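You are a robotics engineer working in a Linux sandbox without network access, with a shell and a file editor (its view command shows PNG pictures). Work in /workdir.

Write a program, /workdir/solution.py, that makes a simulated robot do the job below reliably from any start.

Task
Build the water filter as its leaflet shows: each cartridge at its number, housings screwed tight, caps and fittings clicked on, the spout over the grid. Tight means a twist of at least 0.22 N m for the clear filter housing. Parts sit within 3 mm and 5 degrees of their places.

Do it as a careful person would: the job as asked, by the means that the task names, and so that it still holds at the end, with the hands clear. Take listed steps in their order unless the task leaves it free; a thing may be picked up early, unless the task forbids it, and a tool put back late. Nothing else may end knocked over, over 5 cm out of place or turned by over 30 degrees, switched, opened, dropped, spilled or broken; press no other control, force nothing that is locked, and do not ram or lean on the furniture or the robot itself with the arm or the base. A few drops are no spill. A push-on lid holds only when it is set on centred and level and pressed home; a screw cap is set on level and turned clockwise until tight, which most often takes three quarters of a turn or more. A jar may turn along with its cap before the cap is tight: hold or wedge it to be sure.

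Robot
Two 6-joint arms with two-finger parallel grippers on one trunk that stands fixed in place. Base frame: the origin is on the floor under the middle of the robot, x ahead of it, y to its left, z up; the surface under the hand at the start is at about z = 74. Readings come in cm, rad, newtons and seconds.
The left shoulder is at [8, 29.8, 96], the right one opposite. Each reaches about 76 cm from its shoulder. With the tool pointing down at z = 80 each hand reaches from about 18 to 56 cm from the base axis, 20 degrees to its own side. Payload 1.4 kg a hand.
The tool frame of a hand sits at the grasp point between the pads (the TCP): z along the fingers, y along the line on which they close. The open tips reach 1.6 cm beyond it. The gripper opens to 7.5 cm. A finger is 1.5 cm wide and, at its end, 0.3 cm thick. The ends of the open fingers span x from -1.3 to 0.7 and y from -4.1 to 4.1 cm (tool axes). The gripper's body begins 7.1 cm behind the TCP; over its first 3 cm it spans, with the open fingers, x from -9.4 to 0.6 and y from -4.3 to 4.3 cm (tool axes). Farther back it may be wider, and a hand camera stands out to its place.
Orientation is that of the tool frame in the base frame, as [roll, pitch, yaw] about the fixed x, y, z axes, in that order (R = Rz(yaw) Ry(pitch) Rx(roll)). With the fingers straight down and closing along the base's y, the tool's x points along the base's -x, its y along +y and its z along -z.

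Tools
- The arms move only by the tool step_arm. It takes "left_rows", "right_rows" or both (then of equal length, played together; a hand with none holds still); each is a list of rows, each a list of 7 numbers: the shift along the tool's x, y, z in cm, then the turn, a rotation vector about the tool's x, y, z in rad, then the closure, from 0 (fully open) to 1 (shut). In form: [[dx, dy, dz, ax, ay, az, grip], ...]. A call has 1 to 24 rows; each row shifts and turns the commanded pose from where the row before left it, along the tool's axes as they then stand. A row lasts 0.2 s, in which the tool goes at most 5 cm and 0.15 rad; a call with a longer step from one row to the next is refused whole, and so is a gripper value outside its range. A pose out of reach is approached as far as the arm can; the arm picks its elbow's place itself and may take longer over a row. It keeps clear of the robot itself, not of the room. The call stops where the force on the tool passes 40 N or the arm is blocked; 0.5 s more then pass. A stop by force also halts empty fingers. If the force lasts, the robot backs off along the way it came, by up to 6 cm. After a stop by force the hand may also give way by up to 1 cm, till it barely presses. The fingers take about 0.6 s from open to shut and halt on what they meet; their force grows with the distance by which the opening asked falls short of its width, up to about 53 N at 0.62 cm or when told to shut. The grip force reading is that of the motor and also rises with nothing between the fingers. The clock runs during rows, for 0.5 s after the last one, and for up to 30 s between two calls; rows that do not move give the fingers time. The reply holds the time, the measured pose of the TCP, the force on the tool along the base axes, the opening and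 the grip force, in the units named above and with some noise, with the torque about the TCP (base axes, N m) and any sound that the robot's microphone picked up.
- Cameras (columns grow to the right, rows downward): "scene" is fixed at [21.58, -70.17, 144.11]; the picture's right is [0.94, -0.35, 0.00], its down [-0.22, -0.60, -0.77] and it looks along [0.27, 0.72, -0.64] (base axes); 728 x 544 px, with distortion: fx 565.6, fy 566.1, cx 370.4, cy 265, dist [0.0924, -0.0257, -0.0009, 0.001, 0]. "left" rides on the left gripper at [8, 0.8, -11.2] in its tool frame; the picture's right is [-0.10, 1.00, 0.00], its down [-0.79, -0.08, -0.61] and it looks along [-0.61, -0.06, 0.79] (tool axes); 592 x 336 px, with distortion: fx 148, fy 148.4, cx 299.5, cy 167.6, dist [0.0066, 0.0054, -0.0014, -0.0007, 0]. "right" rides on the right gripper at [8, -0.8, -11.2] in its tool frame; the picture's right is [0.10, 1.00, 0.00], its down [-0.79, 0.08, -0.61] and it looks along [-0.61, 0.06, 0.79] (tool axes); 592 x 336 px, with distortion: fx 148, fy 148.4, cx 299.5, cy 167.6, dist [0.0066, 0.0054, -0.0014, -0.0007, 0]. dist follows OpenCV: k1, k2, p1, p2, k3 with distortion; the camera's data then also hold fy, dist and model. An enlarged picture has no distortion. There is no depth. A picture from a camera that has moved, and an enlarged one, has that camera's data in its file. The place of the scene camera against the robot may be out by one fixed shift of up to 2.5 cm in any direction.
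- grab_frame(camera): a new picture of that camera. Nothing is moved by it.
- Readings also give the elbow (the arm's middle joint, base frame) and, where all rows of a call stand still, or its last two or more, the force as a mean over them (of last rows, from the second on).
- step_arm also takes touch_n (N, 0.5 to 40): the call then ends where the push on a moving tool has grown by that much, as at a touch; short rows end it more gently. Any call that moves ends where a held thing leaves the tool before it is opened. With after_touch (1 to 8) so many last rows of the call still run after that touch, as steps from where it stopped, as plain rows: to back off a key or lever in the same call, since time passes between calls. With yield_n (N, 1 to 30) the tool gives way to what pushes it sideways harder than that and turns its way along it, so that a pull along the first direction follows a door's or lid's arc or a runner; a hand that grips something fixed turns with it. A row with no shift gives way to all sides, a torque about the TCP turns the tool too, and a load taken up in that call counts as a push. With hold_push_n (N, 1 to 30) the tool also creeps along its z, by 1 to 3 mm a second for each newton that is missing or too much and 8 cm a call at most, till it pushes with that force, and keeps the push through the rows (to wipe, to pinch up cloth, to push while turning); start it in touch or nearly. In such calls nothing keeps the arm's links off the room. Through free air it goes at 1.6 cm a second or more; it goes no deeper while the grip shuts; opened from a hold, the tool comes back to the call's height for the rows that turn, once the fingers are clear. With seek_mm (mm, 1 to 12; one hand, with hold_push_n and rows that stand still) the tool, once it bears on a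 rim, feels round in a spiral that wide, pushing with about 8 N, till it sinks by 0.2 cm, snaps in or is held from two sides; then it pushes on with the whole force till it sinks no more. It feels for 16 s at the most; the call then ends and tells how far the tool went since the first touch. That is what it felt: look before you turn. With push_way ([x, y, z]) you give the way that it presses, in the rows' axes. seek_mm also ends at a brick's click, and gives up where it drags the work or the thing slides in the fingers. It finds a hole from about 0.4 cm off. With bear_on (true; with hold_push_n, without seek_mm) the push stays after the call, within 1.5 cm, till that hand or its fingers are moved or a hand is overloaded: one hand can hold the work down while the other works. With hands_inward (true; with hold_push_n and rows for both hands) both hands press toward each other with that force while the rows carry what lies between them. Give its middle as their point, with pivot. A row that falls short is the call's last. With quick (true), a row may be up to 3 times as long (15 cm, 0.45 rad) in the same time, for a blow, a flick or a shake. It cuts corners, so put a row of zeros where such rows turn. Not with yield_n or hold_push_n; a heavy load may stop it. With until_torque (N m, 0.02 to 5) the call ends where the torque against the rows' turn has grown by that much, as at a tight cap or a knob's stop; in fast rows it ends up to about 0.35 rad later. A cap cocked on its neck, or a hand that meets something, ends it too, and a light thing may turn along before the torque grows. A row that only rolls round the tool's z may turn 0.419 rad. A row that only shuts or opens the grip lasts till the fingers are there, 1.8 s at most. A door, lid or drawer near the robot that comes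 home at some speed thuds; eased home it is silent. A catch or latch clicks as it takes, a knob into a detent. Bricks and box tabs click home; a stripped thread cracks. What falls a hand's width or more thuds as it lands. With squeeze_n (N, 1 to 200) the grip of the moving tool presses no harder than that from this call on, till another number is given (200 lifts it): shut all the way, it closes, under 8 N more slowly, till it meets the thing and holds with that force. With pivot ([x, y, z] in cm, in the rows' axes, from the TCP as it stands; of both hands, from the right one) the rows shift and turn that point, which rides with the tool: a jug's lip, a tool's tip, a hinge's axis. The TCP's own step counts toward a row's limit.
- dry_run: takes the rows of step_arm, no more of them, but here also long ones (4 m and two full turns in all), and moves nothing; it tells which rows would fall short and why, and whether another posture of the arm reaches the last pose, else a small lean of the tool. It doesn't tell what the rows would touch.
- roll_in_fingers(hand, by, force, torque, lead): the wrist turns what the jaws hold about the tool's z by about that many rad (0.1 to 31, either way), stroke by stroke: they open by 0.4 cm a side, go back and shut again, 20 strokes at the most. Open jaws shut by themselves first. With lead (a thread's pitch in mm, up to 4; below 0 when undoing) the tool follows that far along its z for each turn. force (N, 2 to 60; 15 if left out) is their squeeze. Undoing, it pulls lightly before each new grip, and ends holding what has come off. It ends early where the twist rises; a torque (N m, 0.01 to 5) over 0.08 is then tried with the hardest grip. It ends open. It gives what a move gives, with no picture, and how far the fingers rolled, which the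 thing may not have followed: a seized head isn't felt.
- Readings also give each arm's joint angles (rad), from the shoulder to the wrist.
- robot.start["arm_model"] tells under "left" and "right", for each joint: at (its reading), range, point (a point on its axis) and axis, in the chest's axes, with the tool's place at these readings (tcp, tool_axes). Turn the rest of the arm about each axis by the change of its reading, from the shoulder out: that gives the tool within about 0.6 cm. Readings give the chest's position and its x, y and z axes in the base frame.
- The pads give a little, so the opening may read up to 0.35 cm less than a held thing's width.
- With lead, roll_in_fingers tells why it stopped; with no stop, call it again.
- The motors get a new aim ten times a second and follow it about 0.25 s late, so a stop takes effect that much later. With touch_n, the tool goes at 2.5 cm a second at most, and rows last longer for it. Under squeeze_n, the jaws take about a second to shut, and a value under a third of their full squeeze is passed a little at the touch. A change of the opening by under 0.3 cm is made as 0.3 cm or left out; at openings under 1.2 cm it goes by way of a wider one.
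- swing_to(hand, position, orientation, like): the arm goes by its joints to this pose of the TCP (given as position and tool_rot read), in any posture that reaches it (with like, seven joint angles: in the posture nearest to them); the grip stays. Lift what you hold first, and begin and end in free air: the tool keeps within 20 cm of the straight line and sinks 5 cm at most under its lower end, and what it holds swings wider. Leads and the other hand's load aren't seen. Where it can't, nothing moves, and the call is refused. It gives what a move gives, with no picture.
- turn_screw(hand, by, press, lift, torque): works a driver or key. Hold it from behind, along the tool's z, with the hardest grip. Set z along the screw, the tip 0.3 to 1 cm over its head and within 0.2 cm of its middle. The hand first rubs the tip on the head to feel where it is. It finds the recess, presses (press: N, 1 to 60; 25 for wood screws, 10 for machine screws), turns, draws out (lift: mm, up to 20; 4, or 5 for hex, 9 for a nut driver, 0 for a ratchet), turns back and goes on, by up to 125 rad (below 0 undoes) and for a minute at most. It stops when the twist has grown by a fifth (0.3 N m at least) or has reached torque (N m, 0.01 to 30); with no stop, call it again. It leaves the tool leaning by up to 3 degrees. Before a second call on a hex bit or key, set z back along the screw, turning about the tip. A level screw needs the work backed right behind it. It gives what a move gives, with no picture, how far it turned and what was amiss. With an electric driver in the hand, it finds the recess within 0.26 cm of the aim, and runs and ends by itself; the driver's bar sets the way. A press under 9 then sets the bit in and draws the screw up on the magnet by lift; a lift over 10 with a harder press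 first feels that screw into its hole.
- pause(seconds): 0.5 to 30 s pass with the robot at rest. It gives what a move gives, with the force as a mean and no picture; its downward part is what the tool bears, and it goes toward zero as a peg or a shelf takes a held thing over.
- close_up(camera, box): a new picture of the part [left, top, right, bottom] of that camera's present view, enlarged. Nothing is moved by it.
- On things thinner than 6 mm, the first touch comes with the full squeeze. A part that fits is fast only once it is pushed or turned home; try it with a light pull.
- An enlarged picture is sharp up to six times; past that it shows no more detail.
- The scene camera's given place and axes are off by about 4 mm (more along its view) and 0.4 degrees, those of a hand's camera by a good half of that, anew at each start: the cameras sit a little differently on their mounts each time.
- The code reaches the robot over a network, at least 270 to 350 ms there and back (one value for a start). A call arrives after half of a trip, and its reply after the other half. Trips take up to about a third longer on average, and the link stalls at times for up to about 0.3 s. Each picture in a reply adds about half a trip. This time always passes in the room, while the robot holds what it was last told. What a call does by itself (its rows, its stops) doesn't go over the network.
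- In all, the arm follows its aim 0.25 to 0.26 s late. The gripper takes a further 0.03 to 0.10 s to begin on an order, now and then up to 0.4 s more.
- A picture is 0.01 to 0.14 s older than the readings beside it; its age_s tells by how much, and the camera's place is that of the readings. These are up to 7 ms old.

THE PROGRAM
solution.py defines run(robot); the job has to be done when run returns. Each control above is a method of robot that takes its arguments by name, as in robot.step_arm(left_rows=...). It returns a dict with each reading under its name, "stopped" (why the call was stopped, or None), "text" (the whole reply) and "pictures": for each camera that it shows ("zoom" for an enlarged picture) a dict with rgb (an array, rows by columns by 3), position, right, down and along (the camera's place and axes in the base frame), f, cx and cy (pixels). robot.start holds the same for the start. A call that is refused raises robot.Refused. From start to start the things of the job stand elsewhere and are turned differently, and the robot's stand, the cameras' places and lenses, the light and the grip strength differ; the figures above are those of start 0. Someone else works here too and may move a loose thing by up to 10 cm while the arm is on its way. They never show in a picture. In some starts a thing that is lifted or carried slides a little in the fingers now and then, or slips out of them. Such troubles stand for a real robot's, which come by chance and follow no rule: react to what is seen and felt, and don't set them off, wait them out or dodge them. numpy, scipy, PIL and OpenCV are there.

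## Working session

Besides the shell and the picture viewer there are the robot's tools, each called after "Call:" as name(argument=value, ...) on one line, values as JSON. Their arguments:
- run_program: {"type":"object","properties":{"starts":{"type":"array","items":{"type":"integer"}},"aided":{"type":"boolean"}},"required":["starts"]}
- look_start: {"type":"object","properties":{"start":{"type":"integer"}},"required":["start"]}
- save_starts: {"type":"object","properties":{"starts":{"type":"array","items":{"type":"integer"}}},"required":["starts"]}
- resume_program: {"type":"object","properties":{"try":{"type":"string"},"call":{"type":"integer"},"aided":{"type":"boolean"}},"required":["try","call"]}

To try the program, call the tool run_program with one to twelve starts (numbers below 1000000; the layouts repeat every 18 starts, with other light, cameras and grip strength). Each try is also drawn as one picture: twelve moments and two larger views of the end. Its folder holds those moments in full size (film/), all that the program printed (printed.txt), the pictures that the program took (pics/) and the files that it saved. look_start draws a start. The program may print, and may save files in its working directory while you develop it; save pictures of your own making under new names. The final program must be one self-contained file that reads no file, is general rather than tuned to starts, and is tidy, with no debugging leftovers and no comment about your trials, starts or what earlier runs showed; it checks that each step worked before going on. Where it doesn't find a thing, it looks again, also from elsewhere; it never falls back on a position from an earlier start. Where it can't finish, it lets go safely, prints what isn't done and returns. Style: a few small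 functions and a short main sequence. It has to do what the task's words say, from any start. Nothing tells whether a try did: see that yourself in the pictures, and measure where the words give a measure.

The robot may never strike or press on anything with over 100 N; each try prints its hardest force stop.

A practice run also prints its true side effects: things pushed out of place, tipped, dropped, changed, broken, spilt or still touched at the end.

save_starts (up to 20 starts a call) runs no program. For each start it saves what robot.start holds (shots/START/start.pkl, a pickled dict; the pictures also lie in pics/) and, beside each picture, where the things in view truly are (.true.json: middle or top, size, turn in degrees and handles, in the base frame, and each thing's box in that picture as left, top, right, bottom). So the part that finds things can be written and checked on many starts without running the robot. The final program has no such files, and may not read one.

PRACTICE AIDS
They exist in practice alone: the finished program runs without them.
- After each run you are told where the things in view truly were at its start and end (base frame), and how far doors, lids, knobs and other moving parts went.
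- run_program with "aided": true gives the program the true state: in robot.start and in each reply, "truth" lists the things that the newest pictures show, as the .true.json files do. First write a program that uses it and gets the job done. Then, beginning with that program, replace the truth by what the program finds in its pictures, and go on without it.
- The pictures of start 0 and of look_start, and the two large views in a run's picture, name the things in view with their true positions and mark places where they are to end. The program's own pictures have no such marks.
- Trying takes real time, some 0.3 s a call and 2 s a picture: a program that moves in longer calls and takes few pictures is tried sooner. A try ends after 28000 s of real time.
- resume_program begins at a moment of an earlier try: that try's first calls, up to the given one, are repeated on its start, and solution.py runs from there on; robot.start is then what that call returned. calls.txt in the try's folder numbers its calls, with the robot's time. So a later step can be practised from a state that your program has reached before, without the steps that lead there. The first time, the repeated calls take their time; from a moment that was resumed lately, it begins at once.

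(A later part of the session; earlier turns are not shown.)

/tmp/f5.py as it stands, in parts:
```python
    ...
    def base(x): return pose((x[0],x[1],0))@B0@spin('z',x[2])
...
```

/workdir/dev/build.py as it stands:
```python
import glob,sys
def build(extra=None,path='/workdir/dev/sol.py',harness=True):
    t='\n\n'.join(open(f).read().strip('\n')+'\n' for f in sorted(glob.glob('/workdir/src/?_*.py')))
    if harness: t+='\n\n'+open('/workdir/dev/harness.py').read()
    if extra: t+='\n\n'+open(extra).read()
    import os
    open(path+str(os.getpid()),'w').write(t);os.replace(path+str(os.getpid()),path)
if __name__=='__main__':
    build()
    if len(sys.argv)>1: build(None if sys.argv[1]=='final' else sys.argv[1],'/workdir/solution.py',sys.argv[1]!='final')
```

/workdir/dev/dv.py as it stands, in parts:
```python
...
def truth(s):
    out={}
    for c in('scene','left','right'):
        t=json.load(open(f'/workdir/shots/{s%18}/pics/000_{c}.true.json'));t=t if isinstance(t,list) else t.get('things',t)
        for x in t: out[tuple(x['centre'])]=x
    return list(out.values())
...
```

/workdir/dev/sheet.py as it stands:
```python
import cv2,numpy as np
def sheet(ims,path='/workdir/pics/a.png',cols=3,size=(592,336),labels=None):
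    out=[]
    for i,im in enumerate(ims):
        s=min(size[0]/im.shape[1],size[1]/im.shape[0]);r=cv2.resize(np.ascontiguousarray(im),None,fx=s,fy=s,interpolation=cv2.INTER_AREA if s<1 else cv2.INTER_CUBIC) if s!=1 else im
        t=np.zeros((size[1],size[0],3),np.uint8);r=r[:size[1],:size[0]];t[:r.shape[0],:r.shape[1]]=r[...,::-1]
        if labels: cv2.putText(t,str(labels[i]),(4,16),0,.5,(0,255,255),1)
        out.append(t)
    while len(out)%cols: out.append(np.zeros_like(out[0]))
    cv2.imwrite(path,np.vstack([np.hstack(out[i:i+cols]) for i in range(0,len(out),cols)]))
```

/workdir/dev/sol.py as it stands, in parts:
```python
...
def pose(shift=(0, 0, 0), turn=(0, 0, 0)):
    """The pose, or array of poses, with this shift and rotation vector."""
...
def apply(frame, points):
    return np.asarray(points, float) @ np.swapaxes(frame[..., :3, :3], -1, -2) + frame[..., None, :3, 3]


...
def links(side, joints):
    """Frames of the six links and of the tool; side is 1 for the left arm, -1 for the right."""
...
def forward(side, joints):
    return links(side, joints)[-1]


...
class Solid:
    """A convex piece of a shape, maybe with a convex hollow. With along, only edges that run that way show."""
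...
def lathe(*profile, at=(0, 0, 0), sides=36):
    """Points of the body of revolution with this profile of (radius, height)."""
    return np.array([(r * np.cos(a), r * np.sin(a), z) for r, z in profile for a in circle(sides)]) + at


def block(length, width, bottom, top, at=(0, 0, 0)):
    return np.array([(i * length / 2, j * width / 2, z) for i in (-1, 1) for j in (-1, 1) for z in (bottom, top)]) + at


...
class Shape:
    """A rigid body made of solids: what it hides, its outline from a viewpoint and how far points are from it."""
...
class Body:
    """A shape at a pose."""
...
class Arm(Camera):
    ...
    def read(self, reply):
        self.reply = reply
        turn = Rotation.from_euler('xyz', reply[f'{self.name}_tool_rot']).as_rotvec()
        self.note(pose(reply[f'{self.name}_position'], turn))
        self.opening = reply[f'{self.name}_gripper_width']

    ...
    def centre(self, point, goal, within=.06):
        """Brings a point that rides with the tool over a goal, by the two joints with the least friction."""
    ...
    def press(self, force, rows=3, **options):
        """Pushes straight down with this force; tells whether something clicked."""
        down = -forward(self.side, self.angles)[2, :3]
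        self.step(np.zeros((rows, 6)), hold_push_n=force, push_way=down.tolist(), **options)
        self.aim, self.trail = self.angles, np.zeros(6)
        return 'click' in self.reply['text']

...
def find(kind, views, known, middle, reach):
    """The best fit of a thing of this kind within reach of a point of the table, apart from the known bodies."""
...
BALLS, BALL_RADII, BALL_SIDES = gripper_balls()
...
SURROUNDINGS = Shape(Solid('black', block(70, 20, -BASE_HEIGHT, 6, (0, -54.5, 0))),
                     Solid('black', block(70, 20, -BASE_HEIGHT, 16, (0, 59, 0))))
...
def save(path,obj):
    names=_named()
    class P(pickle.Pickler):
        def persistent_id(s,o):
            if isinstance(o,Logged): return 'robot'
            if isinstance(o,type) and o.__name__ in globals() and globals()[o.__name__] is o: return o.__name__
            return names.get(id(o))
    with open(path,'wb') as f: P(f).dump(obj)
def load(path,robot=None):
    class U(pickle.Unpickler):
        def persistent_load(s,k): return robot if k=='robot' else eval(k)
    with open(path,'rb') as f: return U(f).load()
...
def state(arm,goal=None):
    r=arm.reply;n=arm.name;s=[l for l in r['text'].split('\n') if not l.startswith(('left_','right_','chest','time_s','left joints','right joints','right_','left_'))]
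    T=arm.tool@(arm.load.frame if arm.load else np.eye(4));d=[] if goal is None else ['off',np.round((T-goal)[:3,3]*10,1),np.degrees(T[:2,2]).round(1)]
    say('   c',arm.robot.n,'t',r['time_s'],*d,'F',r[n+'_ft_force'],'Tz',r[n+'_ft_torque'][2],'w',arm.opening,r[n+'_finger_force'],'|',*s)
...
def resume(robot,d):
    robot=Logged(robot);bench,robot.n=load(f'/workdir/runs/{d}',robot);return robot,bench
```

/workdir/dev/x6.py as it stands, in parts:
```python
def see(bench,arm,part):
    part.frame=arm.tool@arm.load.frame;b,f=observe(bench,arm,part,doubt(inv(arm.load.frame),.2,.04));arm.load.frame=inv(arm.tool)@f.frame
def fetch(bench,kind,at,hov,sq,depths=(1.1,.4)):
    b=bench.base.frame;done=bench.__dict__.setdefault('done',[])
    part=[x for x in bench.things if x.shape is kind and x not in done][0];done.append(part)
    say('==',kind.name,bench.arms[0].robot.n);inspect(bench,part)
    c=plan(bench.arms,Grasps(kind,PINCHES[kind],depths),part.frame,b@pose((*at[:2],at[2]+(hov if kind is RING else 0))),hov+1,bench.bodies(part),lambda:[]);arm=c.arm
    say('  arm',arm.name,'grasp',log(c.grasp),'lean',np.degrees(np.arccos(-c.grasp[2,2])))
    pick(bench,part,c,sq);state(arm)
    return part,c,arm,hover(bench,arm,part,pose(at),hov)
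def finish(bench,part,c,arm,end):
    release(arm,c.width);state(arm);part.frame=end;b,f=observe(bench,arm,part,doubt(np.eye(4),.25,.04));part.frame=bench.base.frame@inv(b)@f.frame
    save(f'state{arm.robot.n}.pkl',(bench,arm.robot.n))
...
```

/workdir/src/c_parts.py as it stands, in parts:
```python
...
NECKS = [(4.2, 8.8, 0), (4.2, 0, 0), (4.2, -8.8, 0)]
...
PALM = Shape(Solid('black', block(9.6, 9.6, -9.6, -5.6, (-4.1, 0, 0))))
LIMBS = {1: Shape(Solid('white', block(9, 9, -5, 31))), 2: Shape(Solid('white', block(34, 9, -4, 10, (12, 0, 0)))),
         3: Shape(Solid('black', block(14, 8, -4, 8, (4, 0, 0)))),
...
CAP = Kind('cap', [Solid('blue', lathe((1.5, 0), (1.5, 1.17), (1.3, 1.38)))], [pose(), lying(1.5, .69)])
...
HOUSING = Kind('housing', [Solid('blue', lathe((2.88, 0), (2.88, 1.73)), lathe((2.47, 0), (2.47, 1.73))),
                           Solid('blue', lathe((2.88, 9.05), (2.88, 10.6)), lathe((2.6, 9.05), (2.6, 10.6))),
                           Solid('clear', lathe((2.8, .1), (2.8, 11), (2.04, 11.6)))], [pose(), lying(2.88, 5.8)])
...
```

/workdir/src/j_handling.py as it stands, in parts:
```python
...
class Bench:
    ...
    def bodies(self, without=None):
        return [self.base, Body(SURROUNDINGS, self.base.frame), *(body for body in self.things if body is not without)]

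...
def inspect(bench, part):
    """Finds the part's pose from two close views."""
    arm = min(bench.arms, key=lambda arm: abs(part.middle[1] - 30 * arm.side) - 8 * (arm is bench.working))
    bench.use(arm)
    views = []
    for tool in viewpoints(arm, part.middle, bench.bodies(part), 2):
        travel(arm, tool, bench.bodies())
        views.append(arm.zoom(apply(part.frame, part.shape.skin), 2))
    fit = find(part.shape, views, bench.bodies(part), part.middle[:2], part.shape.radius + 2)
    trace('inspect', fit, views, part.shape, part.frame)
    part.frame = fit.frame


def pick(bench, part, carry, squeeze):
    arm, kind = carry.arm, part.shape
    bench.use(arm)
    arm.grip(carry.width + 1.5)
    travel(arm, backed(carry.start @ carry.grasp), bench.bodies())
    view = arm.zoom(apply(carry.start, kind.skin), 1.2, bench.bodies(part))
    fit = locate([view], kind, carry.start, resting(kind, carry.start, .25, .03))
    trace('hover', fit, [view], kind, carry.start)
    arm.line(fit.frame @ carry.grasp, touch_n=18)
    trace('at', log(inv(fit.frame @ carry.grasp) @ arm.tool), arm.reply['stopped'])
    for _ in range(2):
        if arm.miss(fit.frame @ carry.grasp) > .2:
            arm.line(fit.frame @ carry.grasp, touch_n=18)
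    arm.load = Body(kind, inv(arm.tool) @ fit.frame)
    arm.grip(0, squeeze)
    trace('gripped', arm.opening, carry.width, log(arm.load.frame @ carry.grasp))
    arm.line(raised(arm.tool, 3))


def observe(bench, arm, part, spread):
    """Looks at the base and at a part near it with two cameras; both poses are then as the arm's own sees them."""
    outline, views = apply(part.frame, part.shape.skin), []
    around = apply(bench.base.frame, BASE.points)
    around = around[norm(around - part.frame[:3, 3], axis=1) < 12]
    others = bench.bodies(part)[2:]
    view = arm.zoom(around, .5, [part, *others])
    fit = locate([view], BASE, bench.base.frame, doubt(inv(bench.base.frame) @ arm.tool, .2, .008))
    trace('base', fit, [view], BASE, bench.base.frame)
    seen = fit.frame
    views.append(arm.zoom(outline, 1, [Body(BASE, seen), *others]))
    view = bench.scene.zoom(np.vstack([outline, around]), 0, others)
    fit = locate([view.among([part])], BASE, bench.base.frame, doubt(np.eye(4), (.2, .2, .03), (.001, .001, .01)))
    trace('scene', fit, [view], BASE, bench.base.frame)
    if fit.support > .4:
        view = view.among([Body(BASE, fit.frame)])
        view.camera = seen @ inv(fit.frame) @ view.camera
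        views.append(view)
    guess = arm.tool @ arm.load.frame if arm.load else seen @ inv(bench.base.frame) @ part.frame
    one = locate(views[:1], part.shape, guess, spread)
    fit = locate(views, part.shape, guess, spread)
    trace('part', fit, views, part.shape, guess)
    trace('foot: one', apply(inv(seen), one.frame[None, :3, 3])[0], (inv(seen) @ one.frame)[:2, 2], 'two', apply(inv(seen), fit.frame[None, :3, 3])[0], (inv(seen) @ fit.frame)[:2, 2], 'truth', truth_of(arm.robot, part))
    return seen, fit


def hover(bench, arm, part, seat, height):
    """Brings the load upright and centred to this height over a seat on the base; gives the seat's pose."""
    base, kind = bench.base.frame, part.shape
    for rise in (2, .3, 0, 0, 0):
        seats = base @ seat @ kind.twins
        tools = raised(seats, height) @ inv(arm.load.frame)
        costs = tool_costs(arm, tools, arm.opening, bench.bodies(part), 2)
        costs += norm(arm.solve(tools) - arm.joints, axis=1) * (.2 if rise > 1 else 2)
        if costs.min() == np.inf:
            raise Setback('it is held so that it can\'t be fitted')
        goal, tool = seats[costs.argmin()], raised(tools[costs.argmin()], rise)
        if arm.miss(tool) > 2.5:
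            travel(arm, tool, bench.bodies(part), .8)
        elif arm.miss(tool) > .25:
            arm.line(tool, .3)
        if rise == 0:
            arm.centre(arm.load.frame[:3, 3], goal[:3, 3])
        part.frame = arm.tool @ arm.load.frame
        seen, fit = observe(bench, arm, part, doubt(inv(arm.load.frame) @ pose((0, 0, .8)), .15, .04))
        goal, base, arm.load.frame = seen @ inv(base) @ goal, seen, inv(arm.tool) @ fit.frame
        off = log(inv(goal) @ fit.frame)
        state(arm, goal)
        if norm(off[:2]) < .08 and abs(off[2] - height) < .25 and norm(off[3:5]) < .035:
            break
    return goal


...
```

View /workdir/pics/a.png

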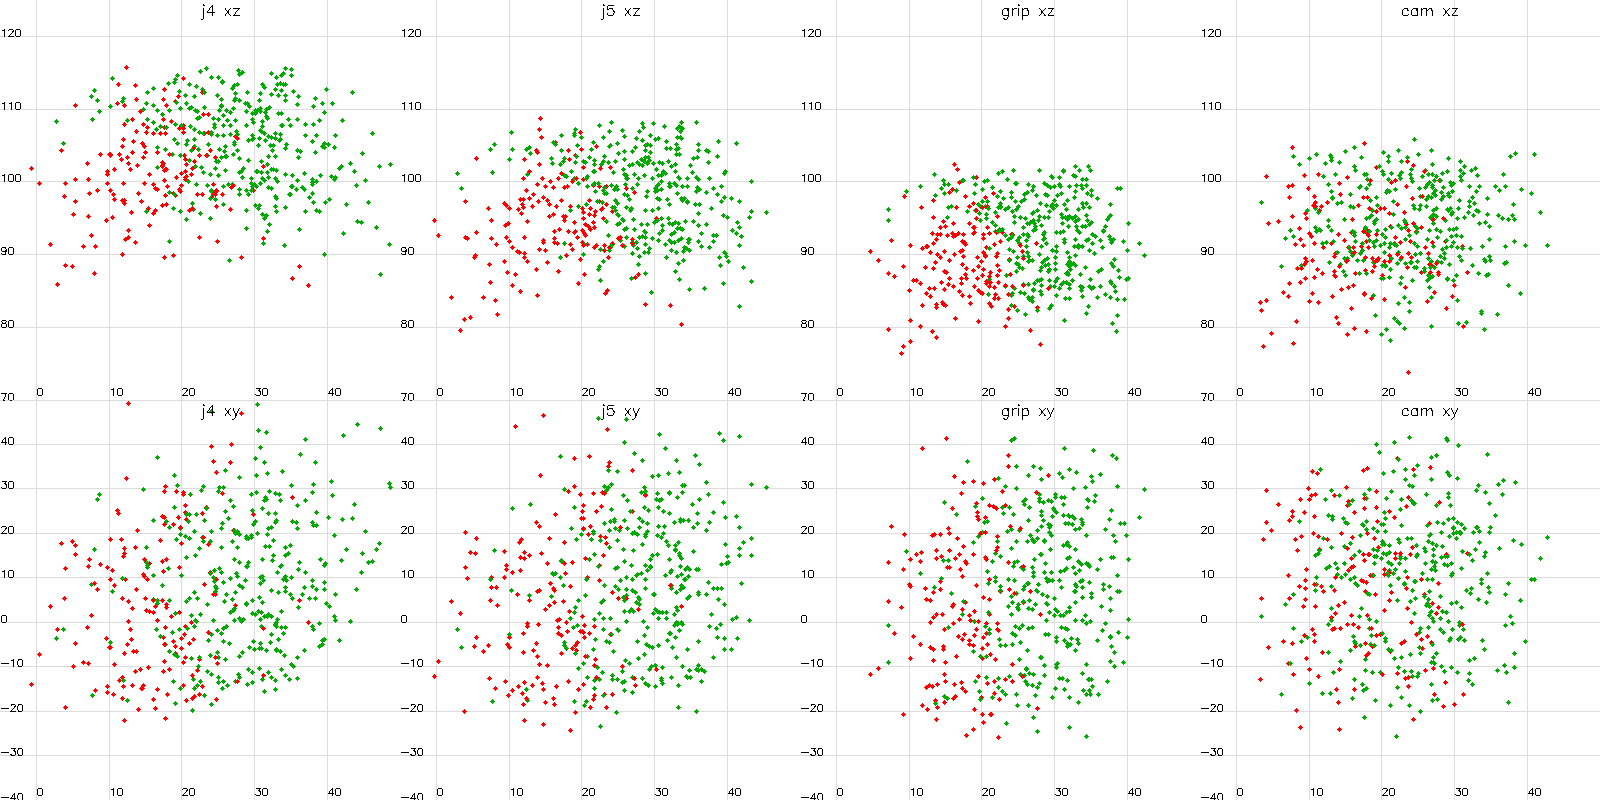

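```bash
cd /workdir/dev; cat > /tmp/s3.py <<'E'
exec(open('/workdir/dev/dv.py').read())
from scipy.optimize import minimize
P=load('/workdir/runs/019_start17/probe.pkl')
y=np.array(['body' in p[2] for p in P])
Q=np.array([p[1] for p in P]);S=np.array([p[0] for p in P])
L=np.array([np.array(links(s,q)) for s,q in zip(S,Q)])
spec=[(2,(6,0,4)),(2,(12,0,6)),(2,(18,0,6)),(3,(0,0,0)),(4,(0,0,0)),(4,(0,0,5)),(6,(-4.4,0,-12)),(6,(-4.4,3,-8.6)),(6,(-4.4,-3,-8.6)),(6,(-8,0,-8)),(6,(8,0,-12)),(6,(0,0,-2)),(1,(0,0,22))]
pts=np.stack([apply(L[:,l],[p])[:,0] for l,p in spec],1)
def gap(v):
    x0,x1,z0,z1,Y=v[:5];r=v[5:]
    d=np.stack([np.maximum(pts[...,0]-x1,x0-pts[...,0]),abs(pts[...,1])-Y,np.maximum(pts[...,2]-z1,z0-pts[...,2])],-1)
    return norm(np.maximum(d,0),axis=-1)+np.minimum(d.max(-1),0)-r
def loss(v,T): 
    g=gap(v).min(1);return np.logaddexp(0,np.where(y,g,-g)/T).clip(0,6).sum()+.02*((v[5:]-4)**2).sum()
R=np.random.default_rng(0);res=[]
for k in range(12):
    v=np.r_[-5,R.uniform(14,21),R.uniform(80,90),R.uniform(90,96),40,R.uniform(3,5,len(spec))]
    for T in(2,1,.5): v=minimize(loss,v,args=(T,),method='BFGS').x
    res.append((loss(v,.5),v))
res.sort(key=lambda a:a[0])
for l,v in res[:4]:
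    g=gap(v);print(round(l,1),v.round(1),'wrong',((g.min(1)<0)!=y).sum(),np.bincount(g.argmin(1)[y],minlength=len(spec)))
v=res[0][1];g=gap(v).min(1)
for i in np.flatnonzero((g<0)!=y): print(y[i],g[i].round(1),gap(v)[i].argmin(),S[i],Q[i].round(2),pts[i,4].round(0),P[i][2][26:34])
E
python /tmp/s3.py
```

```text
85.2 [-5.  13.1 69.  84.8 43.4  4.   4.   4.   4.   6.3  8.   4.   8.2  8.3  6.3  3.6  6.6  4. ] wrong 32 [ 0  0  0  0  2  8  0 32 41 11 18 57  0]
85.2 [-5.  13.1 69.5 84.8 42.8  4.   4.   4.   4.   6.3  8.1  4.   8.2  8.3  6.2  3.6  6.6  4. ] wrong 32 [ 0  0  0  0  2  8  0 32 41 11 18 57  0]
85.2 [-5.  13.2 69.1 84.9 42.4  4.   4.   4.   4.   6.1  4.   4.   8.1  8.2  6.1  3.4  6.5  4. ] wrong 32 [ 0  0  0  0  5  1  0 34 43 11 18 57  0]
85.2 [-5.  13.3 69.9 84.9 42.2  4.   4.   4.   4.   6.   4.   4.   8.1  8.1  6.   3.4  6.5  4. ] wrong 30 [ 0  0  0  0  6  0  0 34 43 11 18 57  0]
True 2.5 11 1 [-0.09 -0.49  2.5   1.19  0.33 -0.4 ] [ 20.  29. 107.] : row 4 
False -1.9 8 1 [-1.24  0.74  1.8   0.9  -0.68  0.01] [18. -4. 91.] 
False -0.5 11 1 [-0.82  0.47  2.28  0.48  0.09 -0.56] [25.  9. 92.] 
True 0.1 8 1 [-1.16  0.54  1.91  0.81 -0.4  -0.52] [20. -2. 96.] : row 4 
False -0.9 8 1 [-1.64  0.37  2.09  0.08 -0.64  1.56] [ 3. -6. 99.] 
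True 0.4 11 1 [-0.31 -0.31  2.48  1.09 -0.16 -0.4 ] [ 22.  25. 105.] : row 4 
True 0.4 11 1 [-0.06 -0.33  2.74  0.54 -0.09 -0.12] [ 22.  29. 100.] : row 4 
True 0.4 11 1 [-0.76  1.24  1.43  1.26  0.92 -1.13] [34.  3. 80.] : row 4 
False -0.0 9 1 [-1.06  0.4   2.72 -0.53 -0.43  1.94] [17. 10. 90.] 
False -0.6 10 1 [-0.3   0.48  2.45  0.53 -0.31 -0.53] [28. 23. 90.] 
True 2.0 11 1 [-0.5  -0.53  2.58  1.26 -0.16  1.78] [ 16.  24. 105.] : row 4 
False -0.6 11 1 [-0.43 -0.11  2.41  1.19  0.06 -1.27] [ 23.  22. 103.] 
True 0.3 8 1 [-0.9   0.96  1.7   1.32  0.06  1.14] [28.  3. 87.] : row 4 
True 0.1 11 -1 [1.24 0.43 1.85 0.94 0.36 0.29] [ 17.   3. 101.] t: row 4
True 0.6 11 -1 [ 1.05 -0.44  2.52  0.83  0.31  0.33] [ 14. -15. 106.] t: row 4
False -0.1 11 -1 [ 1.09 -0.14  2.32  0.96 -0.28 -1.89] [ 16. -11. 105.] 
False -0.2 10 -1 [0.82 0.58 2.4  0.49 0.65 0.1 ] [ 22. -13.  88.] 
False -1.7 11 -1 [ 0.57 -0.32  2.58  0.81 -0.52 -0.96] [ 20. -21. 103.] 
False -0.0 10 -1 [1.53 0.85 1.16 0.95 1.07 1.22] [  8.  18. 101.] t: row 4
True 2.6 11 -1 [ 0.8  -0.84  2.66  0.73 -0.02 -0.22] [ 14. -22. 107.] t: row 4
False -1.5 11 -1 [1.25 0.43 1.89 0.44 0.19 1.35] [ 18.   6. 101.] 
True 1.0 10 -1 [ 0.05 -0.2   2.95 -0.4   0.03  0.32] [ 23. -29.  96.] t: row 4
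False -1.5 11 -1 [ 1.08  0.3   1.97  0.76 -0.28  0.06] [ 22.  -1. 103.] 
True 1.1 11 -1 [ 1.07  0.46  1.77  0.83 -0.62 -1.62] [ 24.   3. 102.] t: row 4
False -1.8 11 -1 [0.45 0.25 2.39 1.24 0.58 1.59] [ 25. -21.  97.] 
True 0.8 11 -1 [ 1.3   0.66  1.38  0.79 -0.15 -0.69] [ 18.  13. 104.] t: row 4
True 0.2 7 -1 [ 1.28  0.75  1.54  1.37  0.63 -0.68] [17.  7. 97.] t: row 4
True 2.2 11 -1 [-0.35 -0.87  2.57  1.17 -0.14 -0.08] [ 14. -33. 109.] t: row 4
False -0.1 11 -1 [-0.04 -0.19  2.65  0.66 -0.03  0.5 ] [ 23. -31.  99.] 
True 2.6 8 -1 [ 1.62 -0.51  2.67  1.2   0.61 -1.89] [  6. -19. 103.] t: row 4
False -0.8 11 -1 [-0.02 -0.19  2.5   1.04  0.3   0.72] [ 24. -30. 103.] 
True 0.9 10 -1 [-0.2   0.26  2.7  -0.11 -0.26  0.26] [ 27. -34.  92.] t: row 4
```

```bash
cd /workdir; ls runs/018_start17 | grep -v -E '^(shot|fit)'; ls runs/018_start17/film; python -c "
import pickle;s=pickle.load(open('shots/0/start.pkl','rb'));print(s.keys());print(s['arm_model']['left'])"
```

```text
calls.txt
film
film.png
pics
printed.txt
solution.py
state110.pkl
state154.pkl
state194.pkl
state245.pkl
state308.pkl
state355.pkl
state409.pkl
trace.txt
00_144s.png
01_172s.png
02_192s.png
03_228s.png
04_268s.png
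05_301s.png
06_356s.png
07_397s.png
08_466s.png
09_560s.png
10_621s.png
11_695s.png
dict_keys(['stopped', 'text', 'time_s', 'left_position', 'left_tool_rot', 'left_ft_force', 'left_ft_torque', 'left_gripper_width', 'left_finger_force', 'left_joint angles', 'left_elbow', 'right_position', 'right_tool_rot', 'right_ft_force', 'right_ft_torque', 'right_gripper_width', 'right_finger_force', 'right_joint angles', 'right_elbow', 'chest position', 'chest axes', 'pictures', 'arm_model'])
{'at': [0.1199, 0.02653, 0.0, 1.63869, 1.46957, 1.56067, 0.11205], 'range': [[-2.58309, 3.01942], [-1.53589, 2.05949], [0.0, 0.0], [0.03491, 3.05433], [-1.53589, 1.53589], [0.03491, 3.10669], [-2.05949, 2.05949]], 'point': [[6.0, 30.0, -4.09], [7.99, 29.76, 0.0], [7.99, 29.76, 0.0], [8.68, 29.67, 26.39], [33.46, 26.69, 30.05], [37.43, 26.21, 22.68], [33.53, 26.65, 19.12]], 'axis': [[0.0, 0.0, -1.0], [0.1196, 0.9928, 0.0], [0.0, 0.0, 0.0], [0.1196, 0.9928, 0.0], [0.1196, 0.9928, 0.0], [0.9928, -0.1196, 0.0069], [-0.0056, 0.0108, 0.9999]], 'slides': [False, False, False, False, False, False, False], 'tcp': [29.2, 26.54, 6.0], 'tool_axes': [[-1.0, 0.0079, -0.0057], [0.0079, 0.9999, -0.0108], [0.0056, -0.0108, -0.9999]]}
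```

View /workdir/runs/018_start17/film.png

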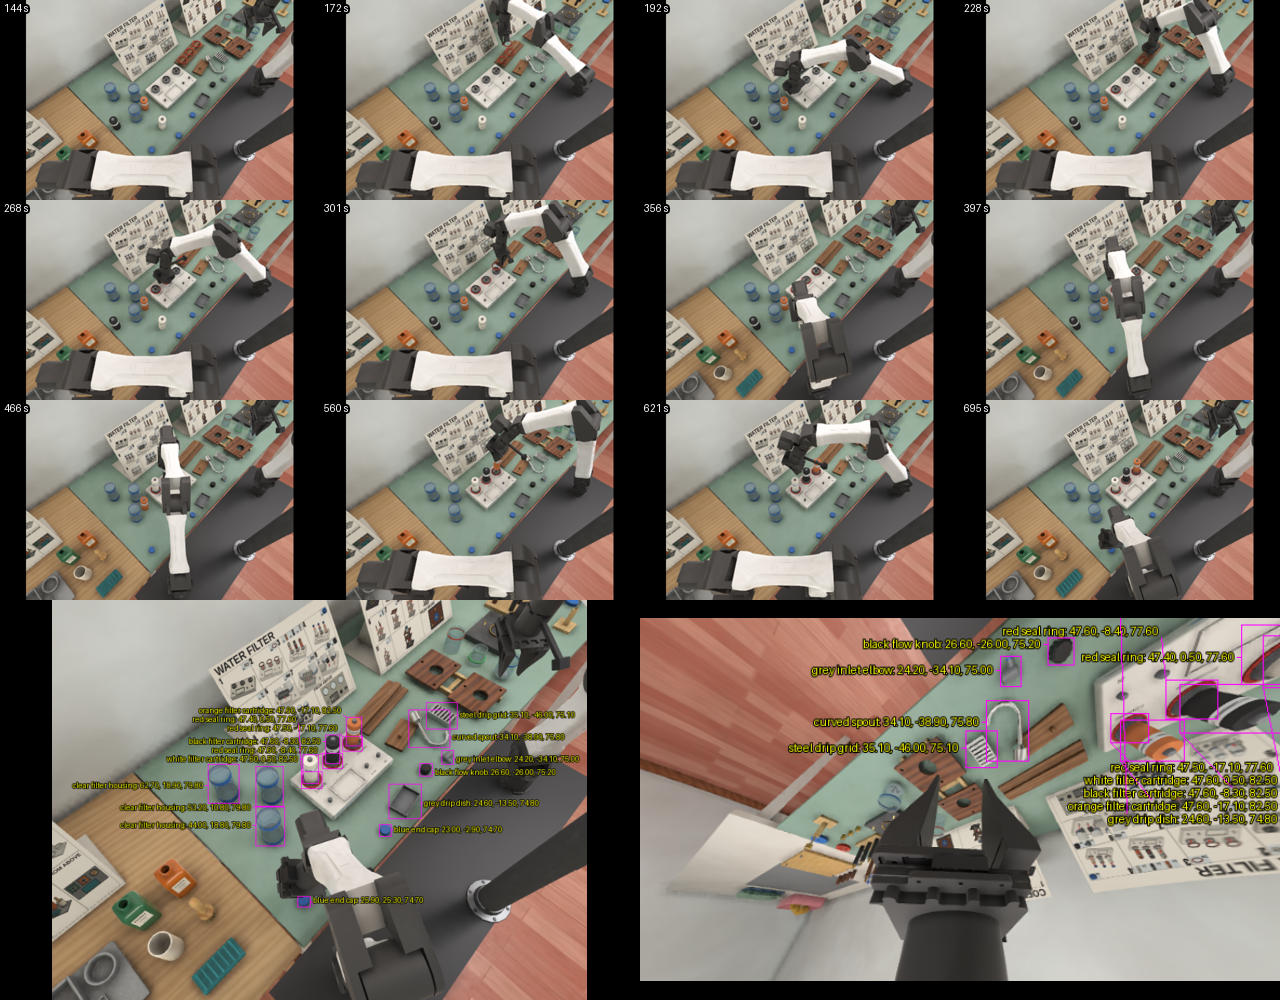

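```bash
cd /workdir/dev; cat > /tmp/s4.py <<'E'
exec(open('/workdir/dev/dv.py').read())
from scipy.optimize import minimize
allp=[(round(x['centre'][0]),round(x['centre'][1]),x['name'].split()[-1],s) for s in range(18) for x in truth(s)]
print(sorted(allp)[:25])
P=load('/workdir/runs/019_start17/probe.pkl')
P=[p for p in P if 'other arm' not in p[2]]
y=np.array(['body' in p[2] for p in P])
Q=np.array([p[1] for p in P]);S=np.array([p[0] for p in P])
L=np.array([np.array(links(s,q)) for s,q in zip(S,Q)])
spec=[(2,(12,0,6)),(2,(18,0,6)),(3,(0,0,0)),(4,(0,0,0)),(4,(0,0,5)),(6,(-4.4,0,-12)),(6,(-4.4,3,-8.6)),(6,(-4.4,-3,-8.6)),(6,(-8,0,-8)),(6,(8,0,-12)),(6,(0,3,0)),(6,(0,-3,0)),(6,(-4,0,-4))]
pts=np.stack([apply(L[:,l],[p])[:,0] for l,p in spec],1)
def box(lo,hi):
    d=np.maximum(pts-hi,lo-pts);return norm(np.maximum(d,0),axis=-1)+np.minimum(d.max(-1),0)
def gap(v):
    r=v[6:]
    a=box(np.array([-20,-v[2],0]),np.array([v[0],v[2],v[1]]))
    p=pts-np.stack([S*0+6,S*30,S*0],-1)[:,None]
    d=np.stack([norm(p[...,:2],axis=-1)-v[3],p[...,2]-v[4]],-1);b=norm(np.maximum(d,0),axis=-1)+np.minimum(d.max(-1),0)
    return np.c_[a-r,b-r]
def loss(v,T): 
    g=gap(v).min(1);return np.logaddexp(0,np.where(y,g,-g)/T).clip(0,8).sum()+.03*((v[6:]-5)**2).sum()
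R=np.random.default_rng(0);res=[]
for k in range(10):
    v=np.r_[R.uniform(12,18),R.uniform(82,92),R.uniform(20,40),R.uniform(4,9),R.uniform(90,100),0,R.uniform(3,5,len(spec))]
    for T in(2,1,.5): v=minimize(loss,v,args=(T,),method='BFGS').x
    res.append((loss(v,.5),v))
res.sort(key=lambda a:a[0])
for l,v in res[:4]:
    g=gap(v);print(round(l,1),v.round(1),'wrong',((g.min(1)<0)!=y).sum(),np.bincount(g.argmin(1)[y],minlength=2*len(spec)))
v=res[0][1];g=gap(v).min(1);print(np.sort(g[y])[-12:].round(1),np.sort(g[~y])[:12].round(1))
E
python /tmp/s4.py
```

```text
[(18, 44, 'cap', 3), (20, 26, 'cap', 9), (21, -14, 'dish', 3), (21, -10, 'dish', 9), (21, 9, 'cap', 9), (21, 11, 'cap', 17), (22, 38, 'cap', 3), (23, -3, 'cap', 17), (24, -18, 'knob', 9), (24, 26, 'cap', 5), (24, 30, 'cap', 4), (24, 31, 'cap', 3), (24, 46, 'cap', 4), (25, -14, 'dish', 17), (25, 16, 'cap', 1), (25, 34, 'cap', 6), (25, 37, 'cap', 4), (25, 48, 'cap', 6), (26, -24, 'dish', 5), (26, -20, 'grid', 4), (26, -8, 'dish', 6), (26, 20, 'cartridge', 5), (26, 21, 'cartridge', 4), (26, 25, 'cap', 17), (27, -36, 'grid', 5)]
44.4 [15.3 84.5 27.5  5.4 99.1  0.   5.   5.   4.9  5.4  5.   3.4  2.2  6.4  5.3  2.6  3.2  2.4  5. ] wrong 13 [ 0  0  0  4  3  0  0 27 20 17 42 19 18  0  0  0  0  0  0  0  4  2 11  2  0  0]
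44.4 [15.2 84.5 27.5  5.4 99.   0.   5.   5.   4.8  5.4  5.   3.5  2.2  6.4  5.4  2.6  3.2  2.4  5. ] wrong 13 [ 0  0  0  4  3  0  0 27 20 17 43 18 18  0  0  0  0  0  0  0  4  2 11  2  0  0]
44.6 [15.3 84.9 36.6  4.2 99.9  0.   5.   5.   5.   4.9  6.2  4.6  6.3  6.1  4.   2.7  2.6  2.1  4.6] wrong 14 [ 0  0  0  2  6  1 24 34  4 19 30 15 20  0  0  0  0  0  0  4  2  0  8  0  0  0]
44.7 [15.4 84.6 36.2  5.5 99.   0.   5.   5.   4.9  5.3  5.3  3.3  2.1  6.2  5.2  2.6  3.1  2.1  4.9] wrong 14 [ 0  0  0  4  3  0  0 25 21 17 45 16 21  0  0  0  0  0  0  0  2  2 11  2  0  0]
[-0.2 -0.2 -0.2 -0.2 -0.2 -0.   0.1  0.2  0.2  0.8  0.9  1.2] [-2.2 -1.4 -1.3 -1.  -0.7 -0.4 -0.1  0.1  0.1  0.4  0.5  0.5]
```

```bash
cd /workdir/dev; cat > /tmp/s5.py <<'E'
exec(open('/workdir/dev/dv.py').read())
from scipy.optimize import minimize
P=load('/workdir/runs/019_start17/probe.pkl')
P=[p for p in P if 'other arm' not in p[2]]
y=np.array(['body' in p[2] for p in P])
Q=np.array([p[1] for p in P]);S=np.array([p[0] for p in P])
T=np.array([forward(s,q) for s,q in zip(S,Q)])
pts=apply(T,BALLS+np.outer(BALL_SIDES*3.75,(0,1,0)))
def gap(v):
    d=np.maximum(pts-(v[0],v[2],v[1]),np.array([-20,-v[2],0])-pts);a=norm(np.maximum(d,0),axis=-1)+np.minimum(d.max(-1),0)
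    p=pts-np.stack([S*0+6,S*30,S*0],-1)[:,None]
    d=np.stack([norm(p[...,:2],axis=-1)-v[3],p[...,2]-v[4]],-1);b=norm(np.maximum(d,0),axis=-1)+np.minimum(d.max(-1),0)
    return (np.minimum(a,b)-BALL_RADII).min(1)
def loss(v,T): 
    g=gap(v);return np.logaddexp(0,np.where(y,g,-g)/T).clip(0,8).sum()
v=np.array([16,85,30,6,99.])
for T_ in(2,1,.5): v=minimize(loss,v,args=(T_,),method='Nelder-Mead').x
g=gap(v);print(v.round(1),((g<0)!=y).sum());print(np.sort(g[y])[-22:].round(1),np.sort(g[~y])[:22].round(1))
for i in np.argsort(-np.where(y,g,-9))[:8]: print(g[i].round(1),S[i],Q[i].round(2),T[i,:3,3].round(0),T[i,:3,2].round(1),P[i][2][60:110])
print([ (g[i].round(1), float(P[i][2].split('short by ')[1].split()[0])) for i in np.flatnonzero(y)[:60]])
E
python /tmp/s5.py | sed 's/np.float64//g'
```

```text
[16.1 85.3 34.   5.2 99. ] 23
[-0.6 -0.6 -0.4 -0.3 -0.3 -0.2 -0.2 -0.1  0.1  0.1  0.2  0.2  0.2  0.2  0.3  0.3  0.3  0.3  0.4  0.4  0.4  1.2] [-1.  -0.8 -0.8 -0.7 -0.7 -0.5 -0.2 -0.1 -0.1  0.   0.1  0.3  0.4  0.4  0.5  0.5  0.5  0.5  0.5  0.6  0.7  0.8]
1.2 1 [-0.09 -0.49  2.5   1.19  0.33 -0.4 ] [14. 22. 92.] [-0.1 -0.3 -0.9]  the robot's body; short by 0.7 cm and 0.0 rad; no
0.4 1 [-1.21  0.7   1.9   1.37 -0.79  0.94] [27. 14. 89.] [ 0.5  0.7 -0.5]  the robot's body; short by 0.5 cm and 0.017 rad; 
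0.4 -1 [ 1.22  0.66  1.54  1.33 -0.02 -0.56] [18. -3. 86.] [-0.2 -0.3 -0.9] t the robot's body; short by 0.6 cm and 0.035 rad;
0.4 1 [-1.16  0.54  1.91  0.81 -0.4  -0.52] [22.  5. 81.] [ 0.3  0.3 -0.9]  the robot's body; short by 1.9 cm and 0.035 rad; 
0.3 -1 [ 1.07  0.46  1.77  0.83 -0.62 -1.62] [19.  7. 86.] [-0.5  0.3 -0.8] t the robot's body; short by 1.1 cm and 0.017 rad;
0.3 -1 [ 1.31  0.17  2.2   1.02  0.17 -1.04] [ 17. -12.  87.] [ 0.1 -0.3 -1. ] t the robot's body; short by 1.1 cm and 0.035 rad;
0.3 -1 [ 0.56  0.79  2.81 -1.24 -0.76  1.95] [22. -3. 79.] [ 0.1  0.9 -0.5] t the robot's body; short by 0.5 cm and 0.0 rad; n
0.3 1 [-0.91  0.38  2.18  0.68  0.   -1.41] [19.  6. 79.] [-0.1  0.1 -1. ]  the robot's body; short by 0.6 cm and 0.017 rad; 
[((-3.4), 6.6), ((1.2), 0.7), ((-4.6), 9.0), ((-2.8), 4.2), ((-1.0), 2.8), ((-4.7), 1.6), ((-1.4), 2.9), ((-1.5), 6.6), ((-5.4), 1.7), ((-0.9), 2.4), ((-8.1), 14.9), ((-3.9), 6.7), ((-4.6), 5.5), ((-6.0), 13.2), ((-4.4), 5.7), ((-4.0), 9.3), ((-2.2), 6.6), ((-2.1), 8.2), ((-5.5), 14.2), ((-3.7), 4.5), ((-11.5), 0.9), ((-1.4), 3.3), ((-3.7), 2.2), ((-6.7), 10.0), ((-2.5), 3.5), ((-3.7), 5.8), ((0.4), 1.9), ((-2.0), 1.6), ((-10.5), 10.1), ((-6.7), 13.2), ((-5.2), 8.0), ((-3.7), 6.1), ((-0.6), 2.3), ((-2.7), 2.6), ((-0.4), 1.7), ((-3.1), 13.7), ((-11.5), 2.3), ((-3.8), 5.9), ((-2.1), 2.1), ((-2.1), 6.0), ((-2.9), 8.1), ((-3.0), 3.7), ((-1.8), 9.6), ((-0.9), 6.6), ((-1.0), 2.3), ((-2.0), 3.9), ((-4.1), 7.7), ((-0.8), 1.6), ((-3.4), 5.0), ((-3.5), 6.0), ((-5.6), 0.5), ((-3.7), 8.0), ((0.2), 0.6), ((-11.0), 2.2), ((-7.3), 13.4), ((-5.7), 10.1), ((-2.4), 6.0), ((-3.5), 7.8), ((-3.9), 7.3), ((-4.2), 0.9)]
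```

```bash
cd /workdir
python - <<'E'
import re
p='/workdir/src/c_parts.py';t=open(p).read()
t=t.replace('''LIMBS = {1:''','''TRUNK = Body(Shape(Solid('black', block(20, 68, 70, 85.7, (6.5, 0, 0))),
                   *(Solid('black', lathe((5.6, 85), (5.6, 99.4), at=(6, y, 0), sides=12)) for y in (-30, 30))), pose())
LIMBS = {1:''');open(p,'w').write(t)
p='/workdir/src/j_handling.py';t=open(p).read()
t=t.replace("return [self.base, Body(SURROUNDINGS, self.base.frame), *(body","return [TRUNK, Body(SURROUNDINGS, self.base.frame), self.base, *(body")
t=t.replace("bench.bodies(part)[2:]","bench.bodies(part)[3:]").replace("fit = find(part.shape, views, bench.bodies(part),","fit = find(part.shape, views, bench.bodies(part)[2:],").replace("1.2, bench.bodies(part))","1.2, bench.bodies(part)[2:])")
t=t.replace("def hover(bench, arm, part, seat, height):","def hover(bench, arm, part, seat, height, within=.08):").replace("for rise in (2, .3, 0, 0, 0):","for rise in (2, 0, 0, 0):")
t=t.replace("""        if norm(off[:2]) < .08 and abs(off[2] - height) < .25 and norm(off[3:5]) < .035:
            break
""","""        if rise == 0 and abs(off[2] - height) < .3 and norm(off[3:5]) < .04 and norm(off[:2]) < .25:
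            arm.centre(arm.load.frame[:3, 3], goal[:3, 3], within)
            break
""").replace("arm.centre(arm.load.frame[:3, 3], goal[:3, 3])","arm.centre(arm.load.frame[:3, 3], goal[:3, 3], .15)")
open(p,'w').write(t)
E
cd dev; sed -n '1,/^def run/p' x6.py | head -n -1 > xlib.py; cat xlib.py > x8.py; cat >> x8.py <<'E'
def run(robot):
    robot,bench=resume(robot,'018_start17/state355.pkl')
    for at,opt in zip(NECKS,({},dict(seek_mm=4),{})):
        part,c,arm,end=fetch(bench,CAP,(*at[:2],9.4),1.25,200)
        state(arm,end)
        for F in(6,12,20,30):
            click=arm.press(F,6,**opt);state(arm,end);opt={}
            if click: break
        see(bench,arm,part);finish(bench,part,c,arm,end)
    part,c,arm,end=fetch(bench,HOUSING,(*NECKS[0][:2],.4),11.3,200)
    save(f'state{arm.robot.n}.pkl',(bench,arm.robot.n,part,c,arm,end))
E
python build.py x8.py
```

```text
(no output)
```

Call:
resume_program(try="018_start17", call=355, aided=true)

```text
start 17: the program ran to its end; ended at 901 s after 163 calls; force stops 0; side effects: filter housing is still touched; picture: runs/020_start17/film.png
truly, at the start (base frame, cm): red seal ring middle [51.3, -27.7, 76.0], turned -84.0 degrees; white filter cartridge middle [30.6, 12.8, 79.1], turned 62.0 degrees; red seal ring middle [52.3, -36.0, 76.0], turned -84.0 degrees; black filter cartridge middle [47.6, 29.2, 79.1], turned -127.0 degrees; red seal ring middle [53.2, -44.4, 76.0], turned -84.0 degrees; orange filter cartridge middle [45.0, 11.4, 79.1], turned -93.0 degrees; grey drip dish middle [24.6, -13.5, 74.8], turned -80.0 degrees; steel drip grid middle [35.1, -46.0, 75.1], turned -180.0 degrees; blue end cap middle [23.0, -2.9, 74.7], turned 43.0 degrees; clear filter housing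 middle [53.2, 10.8, 79.8], turned -97.0 degrees; blue end cap middle [21.1, 10.8, 74.7], turned 50.0 degrees; clear filter housing middle [62.7, 18.9, 79.8], turned -98.0 degrees; blue end cap middle [25.9, 25.3, 74.7], turned 37.0 degrees; clear filter housing middle [44.0, 18.8, 79.8], turned -67.0 degrees; curved spout middle [34.1, -38.9, 75.8], turned -113.0 degrees; black flow knob middle [26.6, -26.0, 75.2], turned 154.0 degrees
truly, at the end (base frame, cm): red seal ring middle [46.9, -17.2, 77.6], turned 16.0 degrees; white filter cartridge middle [45.7, 0.4, 82.5], turned 76.0 degrees; red seal ring middle [46.4, -8.5, 77.6], turned -86.0 degrees; black filter cartridge middle [46.3, -8.5, 82.5], turned -176.0 degrees; red seal ring middle [45.7, 0.3, 77.6], turned 91.0 degrees; orange filter cartridge middle [47.0, -17.2, 82.5], turned -132.0 degrees; grey drip dish middle [24.6, -13.5, 74.8], turned -80.0 degrees; steel drip grid middle [35.1, -46.0, 75.1], turned -180.0 degrees; blue end cap middle [60.7, 9.0, 74.7], turned -130.0 degrees; clear filter housing middle [46.4, 0.1, 94.6], turned -107.0 degrees; clear filter housing middle [62.7, 18.9, 79.8], turned -98.0 degrees; blue end cap middle [46.3, -8.4, 87.7], turned -8.0 degrees; clear filter housing middle [44.0, 18.8, 79.8], turned -67.0 degrees; curved spout middle [34.1, -38.9, 75.8], turned -113.0 degrees; black flow knob middle [26.6, -26.0, 75.2], turned 154.0 degrees; grey inlet elbow middle [24.2, -34.1, 75.0], turned 176.0 degrees
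```

```bash
cd /workdir/runs/020_start17; grep -v -E '^  (scene|base|hover|at|foot)' trace.txt | cut -c1-230; ls *.pkl | grep state
```

```text
== cap 355
  inspect #0 cap sup 0.19 n 22 ov 0.65 d [-2.3  2.8  3.1] mm tilt 91.4
  arm right grasp [-1.03  0.    1.18  0.    1.92  0.  ] lean 70.0
  gripped 2.86 3 [-0.09  0.04  0.16 -0.    0.   -0.  ]
   c 366 t 616.9 F [-0.2, 0.0, -1.4] Tz -0.04 w 2.86 59.1 |
  part #5 cap sup 0.28 n 22 d [-4.6 -1.9 -1. ] mm tilt 5.3
   c 371 t 626.3 off [-6.9  1.1 33. ] [1.4 4.6] F [-0.7, 0.2, 1.5] Tz -0.04 w 2.86 59.0 |
  part #9 cap sup 0.29 n 24 d [-1.  -0.2 -0.6] mm tilt 1.3
   c 378 t 634.4 off [ 0.4 -0.2 19.4] [-1. -1.] F [-0.8, -0.3, 3.2] Tz 0.01 w 2.86 59.5 |
  part #13 cap sup 0.30 n 25 d [ 1.   0.6 -0.1] mm tilt 3.5
   c 387 t 643.9 off [ 1.3 -1.5 18.7] [1.1 1.3] F [0.2, 0.6, 6.7] Tz 0.03 w 2.86 58.8 |
  part #17 cap sup 0.25 n 19 d [-0.3 -0.3  0. ] mm tilt 1.4
   c 391 t 648.2 off [ 1.7  1.4 15.6] [-2.1 -1.4] F [0.7, 0.2, 6.8] Tz -0.01 w 2.86 58.8 |
   c 391 t 648.2 off [ 1.7  1.4 15.6] [-2.1 -1.4] F [0.7, 0.2, 6.8] Tz -0.01 w 2.86 58.8 |
   c 392 t 653.1 off [ 0.2  1.3 10.6] [-1.8 -1.3] F [0.8, 0.9, 5.1] Tz -0.02 w 2.86 59.3 |
   c 393 t 655.1 off [3.4 3.7 8. ] [-4.2 -3.2] F [2.1, -0.3, 8.1] Tz 0.01 w 2.86 58.7 |
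   c 394 t 657.2 off [6.5 4.8 4.2] [-8.1 -6.1] F [-0.2, -0.2, 12.4] Tz -0.03 w 2.86 59.4 |
   c 395 t 659.4 off [ 7.   4.9 -7.7] [-11.1  -8.5] F [-0.5, 0.4, 36.3] Tz 0.01 w 2.86 58.9 |
  part #21 cap sup 0.43 n 9 d [ 4.  -1.5  2.9] mm tilt 0.6
   c 400 t 665.5 F [4.3, 3.6, 6.1] Tz -0.13 w 4.16 1.0 |
  part #25 cap sup 0.20 n 5 d [-5.5  7.2  2.4] mm tilt 0.8
== cap 403
  inspect #26 cap sup 0.45 n 42 ov 0.72 d [ 0.1 -0.9  4.1] mm tilt 1.2
  arm right grasp [-0.52  0.    1.77  0.    2.65  0.  ] lean 28.0
  gripped 2.88 3 [-0.15  0.08  0.01 -0.   -0.    0.  ]
   c 418 t 708.6 F [-0.7, -0.6, -0.8] Tz 0.02 w 2.86 58.8 |
  part #31 cap sup 0.63 n 32 d [ 0.4 -0.5 -1.1] mm tilt 0.4
   c 423 t 715.6 off [ 6.  -1.6 35.5] [-0.1 -0.3] F [0.3, -1.1, 1.2] Tz 0.05 w 2.86 58.9 |
  part #35 cap sup 0.98 n 31 d [-0.5 -0.3  0.3] mm tilt 0.3
   c 427 t 720.3 off [ 2.1 -2.   7.6] [0.6 0.6] F [0.5, -0.3, 1.8] Tz -0.05 w 2.86 59.1 |
  part #38 cap sup 0.97 n 31 d [ 0.   0.  -0.1] mm tilt 0.1
   c 432 t 725.8 off [ 0.1 -0.2 11.4] [1.6 1. ] F [-3.1, -1.3, -1.0] Tz 0.0 w 2.86 59.0 |
   c 432 t 725.8 off [ 0.1 -0.2 11.4] [1.6 1. ] F [-3.1, -1.3, -1.0] Tz 0.0 w 2.86 59.0 |
   c 433 t 746.9 off [-1.  -2.3  0.1] [ 0.5 -0.3] F [-2.2, -0.5, 9.7] Tz -0.05 w 2.86 59.1 | the right tool went since the first touch: [-0.05, -0.04, -0.11]
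   c 434 t 749.0 off [ 0.9 -0.8 -0.8] [ 0.1 -0.4] F [-2.7, -1.4, 13.8] Tz 0.01 w 2.86 59.3 |
   c 435 t 751.1 off [ 1.8 -0.6 -2.2] [-0.1 -0.6] F [-4.4, -1.7, 20.2] Tz 0.0 w 2.86 58.8 |
   c 436 t 753.2 off [ 1.1 -0.3 -9.4] [-0.5 -0.7] F [-8.0, -4.3, 28.7] Tz -0.02 w 2.86 59.1 |
  part #41 cap sup 0.96 n 19 d [-0.3 -0.1  0.2] mm tilt 6.4
   c 441 t 759.7 F [1.0, 0.4, -2.0] Tz 0.04 w 4.16 0.2 |
  part #45 cap sup 0.78 n 47 d [ 9.5 -1.5 -0.8] mm tilt 3.6
== cap 444
  inspect #47 cap sup 0.47 n 43 ov 0.70 d [ 1.7 -1.9 -2.1] mm tilt 2.1
  arm right grasp [-0.13  0.    1.89  0.    3.02  0.  ] lean 7.0
  gripped 0.0 3 [ 0.69 -0.08  4.04  0.01  0.03  0.  ]
   c 459 t 802.0 F [-0.1, 0.1, -1.7] Tz -0.02 w 0.0 44.7 |
  part #52 cap sup 0.10 n 9 d [7.9 0.  0.7] mm tilt 6.2
   c 464 t 809.8 off [13.1 -1.3 38. ] [-6.2  0.9] F [5.7, 1.5, 1.3] Tz 0.02 w 0.0 44.4 |
  part #56 cap sup 0.24 n 22 d [-10.    2.5  -0.9] mm tilt 8.4
   c 469 t 818.5 off [-6.6  7.2 10.1] [ 8.3 -0.8] F [-2.0, 0.6, -1.5] Tz 0.03 w 0.0 44.9 |
  part #60 cap sup 0.28 n 27 d [-8.2  8.  -1.8] mm tilt 9.5
   c 474 t 824.8 off [-7.9  5.8  7.8] [ 7.9 -5.9] F [-0.2, -0.3, -0.9] Tz -0.03 w 0.0 45.5 |
  part #64 cap sup 0.18 n 17 d [-8.2  8.  -1.1] mm tilt 8.4
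   c 478 t 830.3 off [-8.5  7.8 13.9] [ 6.9 -6. ] F [3.7, 1.5, 1.2] Tz 0.07 w 0.0 44.3 |
   c 478 t 830.3 off [-8.5  7.8 13.9] [ 6.9 -6. ] F [3.7, 1.5, 1.2] Tz 0.07 w 0.0 44.3 |
   c 479 t 835.3 off [-7.6  8.4  0.3] [ 6.6 -6. ] F [0.8, -0.1, 1.1] Tz 0.03 w 0.0 44.7 |
   c 480 t 837.4 off [ -7.6   8.2 -28. ] [ 6.5 -6.1] F [-0.2, -0.6, 1.3] Tz 0.02 w 0.0 44.5 |
   c 481 t 839.5 off [ -8.7   8.6 -41.3] [ 6.3 -6.1] F [-5.7, -2.0, 24.1] Tz 0.01 w 0.0 45.0 |
   c 482 t 841.6 off [ -9.7   7.6 -46.6] [ 6.3 -6.1] F [-6.7, -2.6, 28.1] Tz 0.02 w 0.0 44.4 |
  part #68 cap sup 0.24 n 14 d [-2.9  0.3 -2.7] mm tilt 1.9
   c 487 t 848.1 F [0.8, 0.0, -1.9] Tz 0.01 w 4.22 0.0 |
  part #72 cap sup 0.24 n 14 d [-3.6  4.6 -0.6] mm tilt 2.4
== housing 490
  inspect #74 housing sup 0.41 n 433 ov 0.50 d [-1.1  2.1  0.3] mm tilt 0.1
  arm left grasp [-0.19  0.   10.15  0.    2.65  0.  ] lean 28.0
  gripped 5.65 5.76 [-0.12  0.04  0.09 -0.   -0.   -0.  ]
   c 501 t 880.9 F [-0.4, 0.4, -2.1] Tz 0.02 w 5.65 59.2 |
  part #79 housing sup 0.53 n 268 d [-1.8  1.   2.1] mm tilt 0.6
   c 505 t 884.7 off [  1.1  11.  132.2] [-0.2 -0.2] F [1.7, -0.6, -0.8] Tz -0.05 w 5.65 58.4 |
  part #82 housing sup 0.52 n 262 d [-0.1  0.1  0.1] mm tilt 0.1
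   c 509 t 889.2 off [  6.1  -2.1 117.5] [0.7 1.2] F [1.1, -0.9, -0.1] Tz -0.03 w 5.65 59.3 |
  part #85 housing sup 0.52 n 260 d [ 0.9 -0.4 -1.2] mm tilt 0.5
   c 514 t 894.4 off [  3.1  -2.2 107.5] [1.7 0.7] F [3.8, -3.4, -0.1] Tz 0.02 w 5.65 58.7 |
  part #88 housing sup 0.53 n 270 d [ 0.3 -0.3 -0.5] mm tilt 0.1
   c 518 t 898.5 off [ -1.    2.5 115.6] [1.6 0.4] F [1.4, -0.1, -1.8] Tz -0.04 w 5.65 58.3 |
state403.pkl
state444.pkl
state490.pkl
state518.pkl
```

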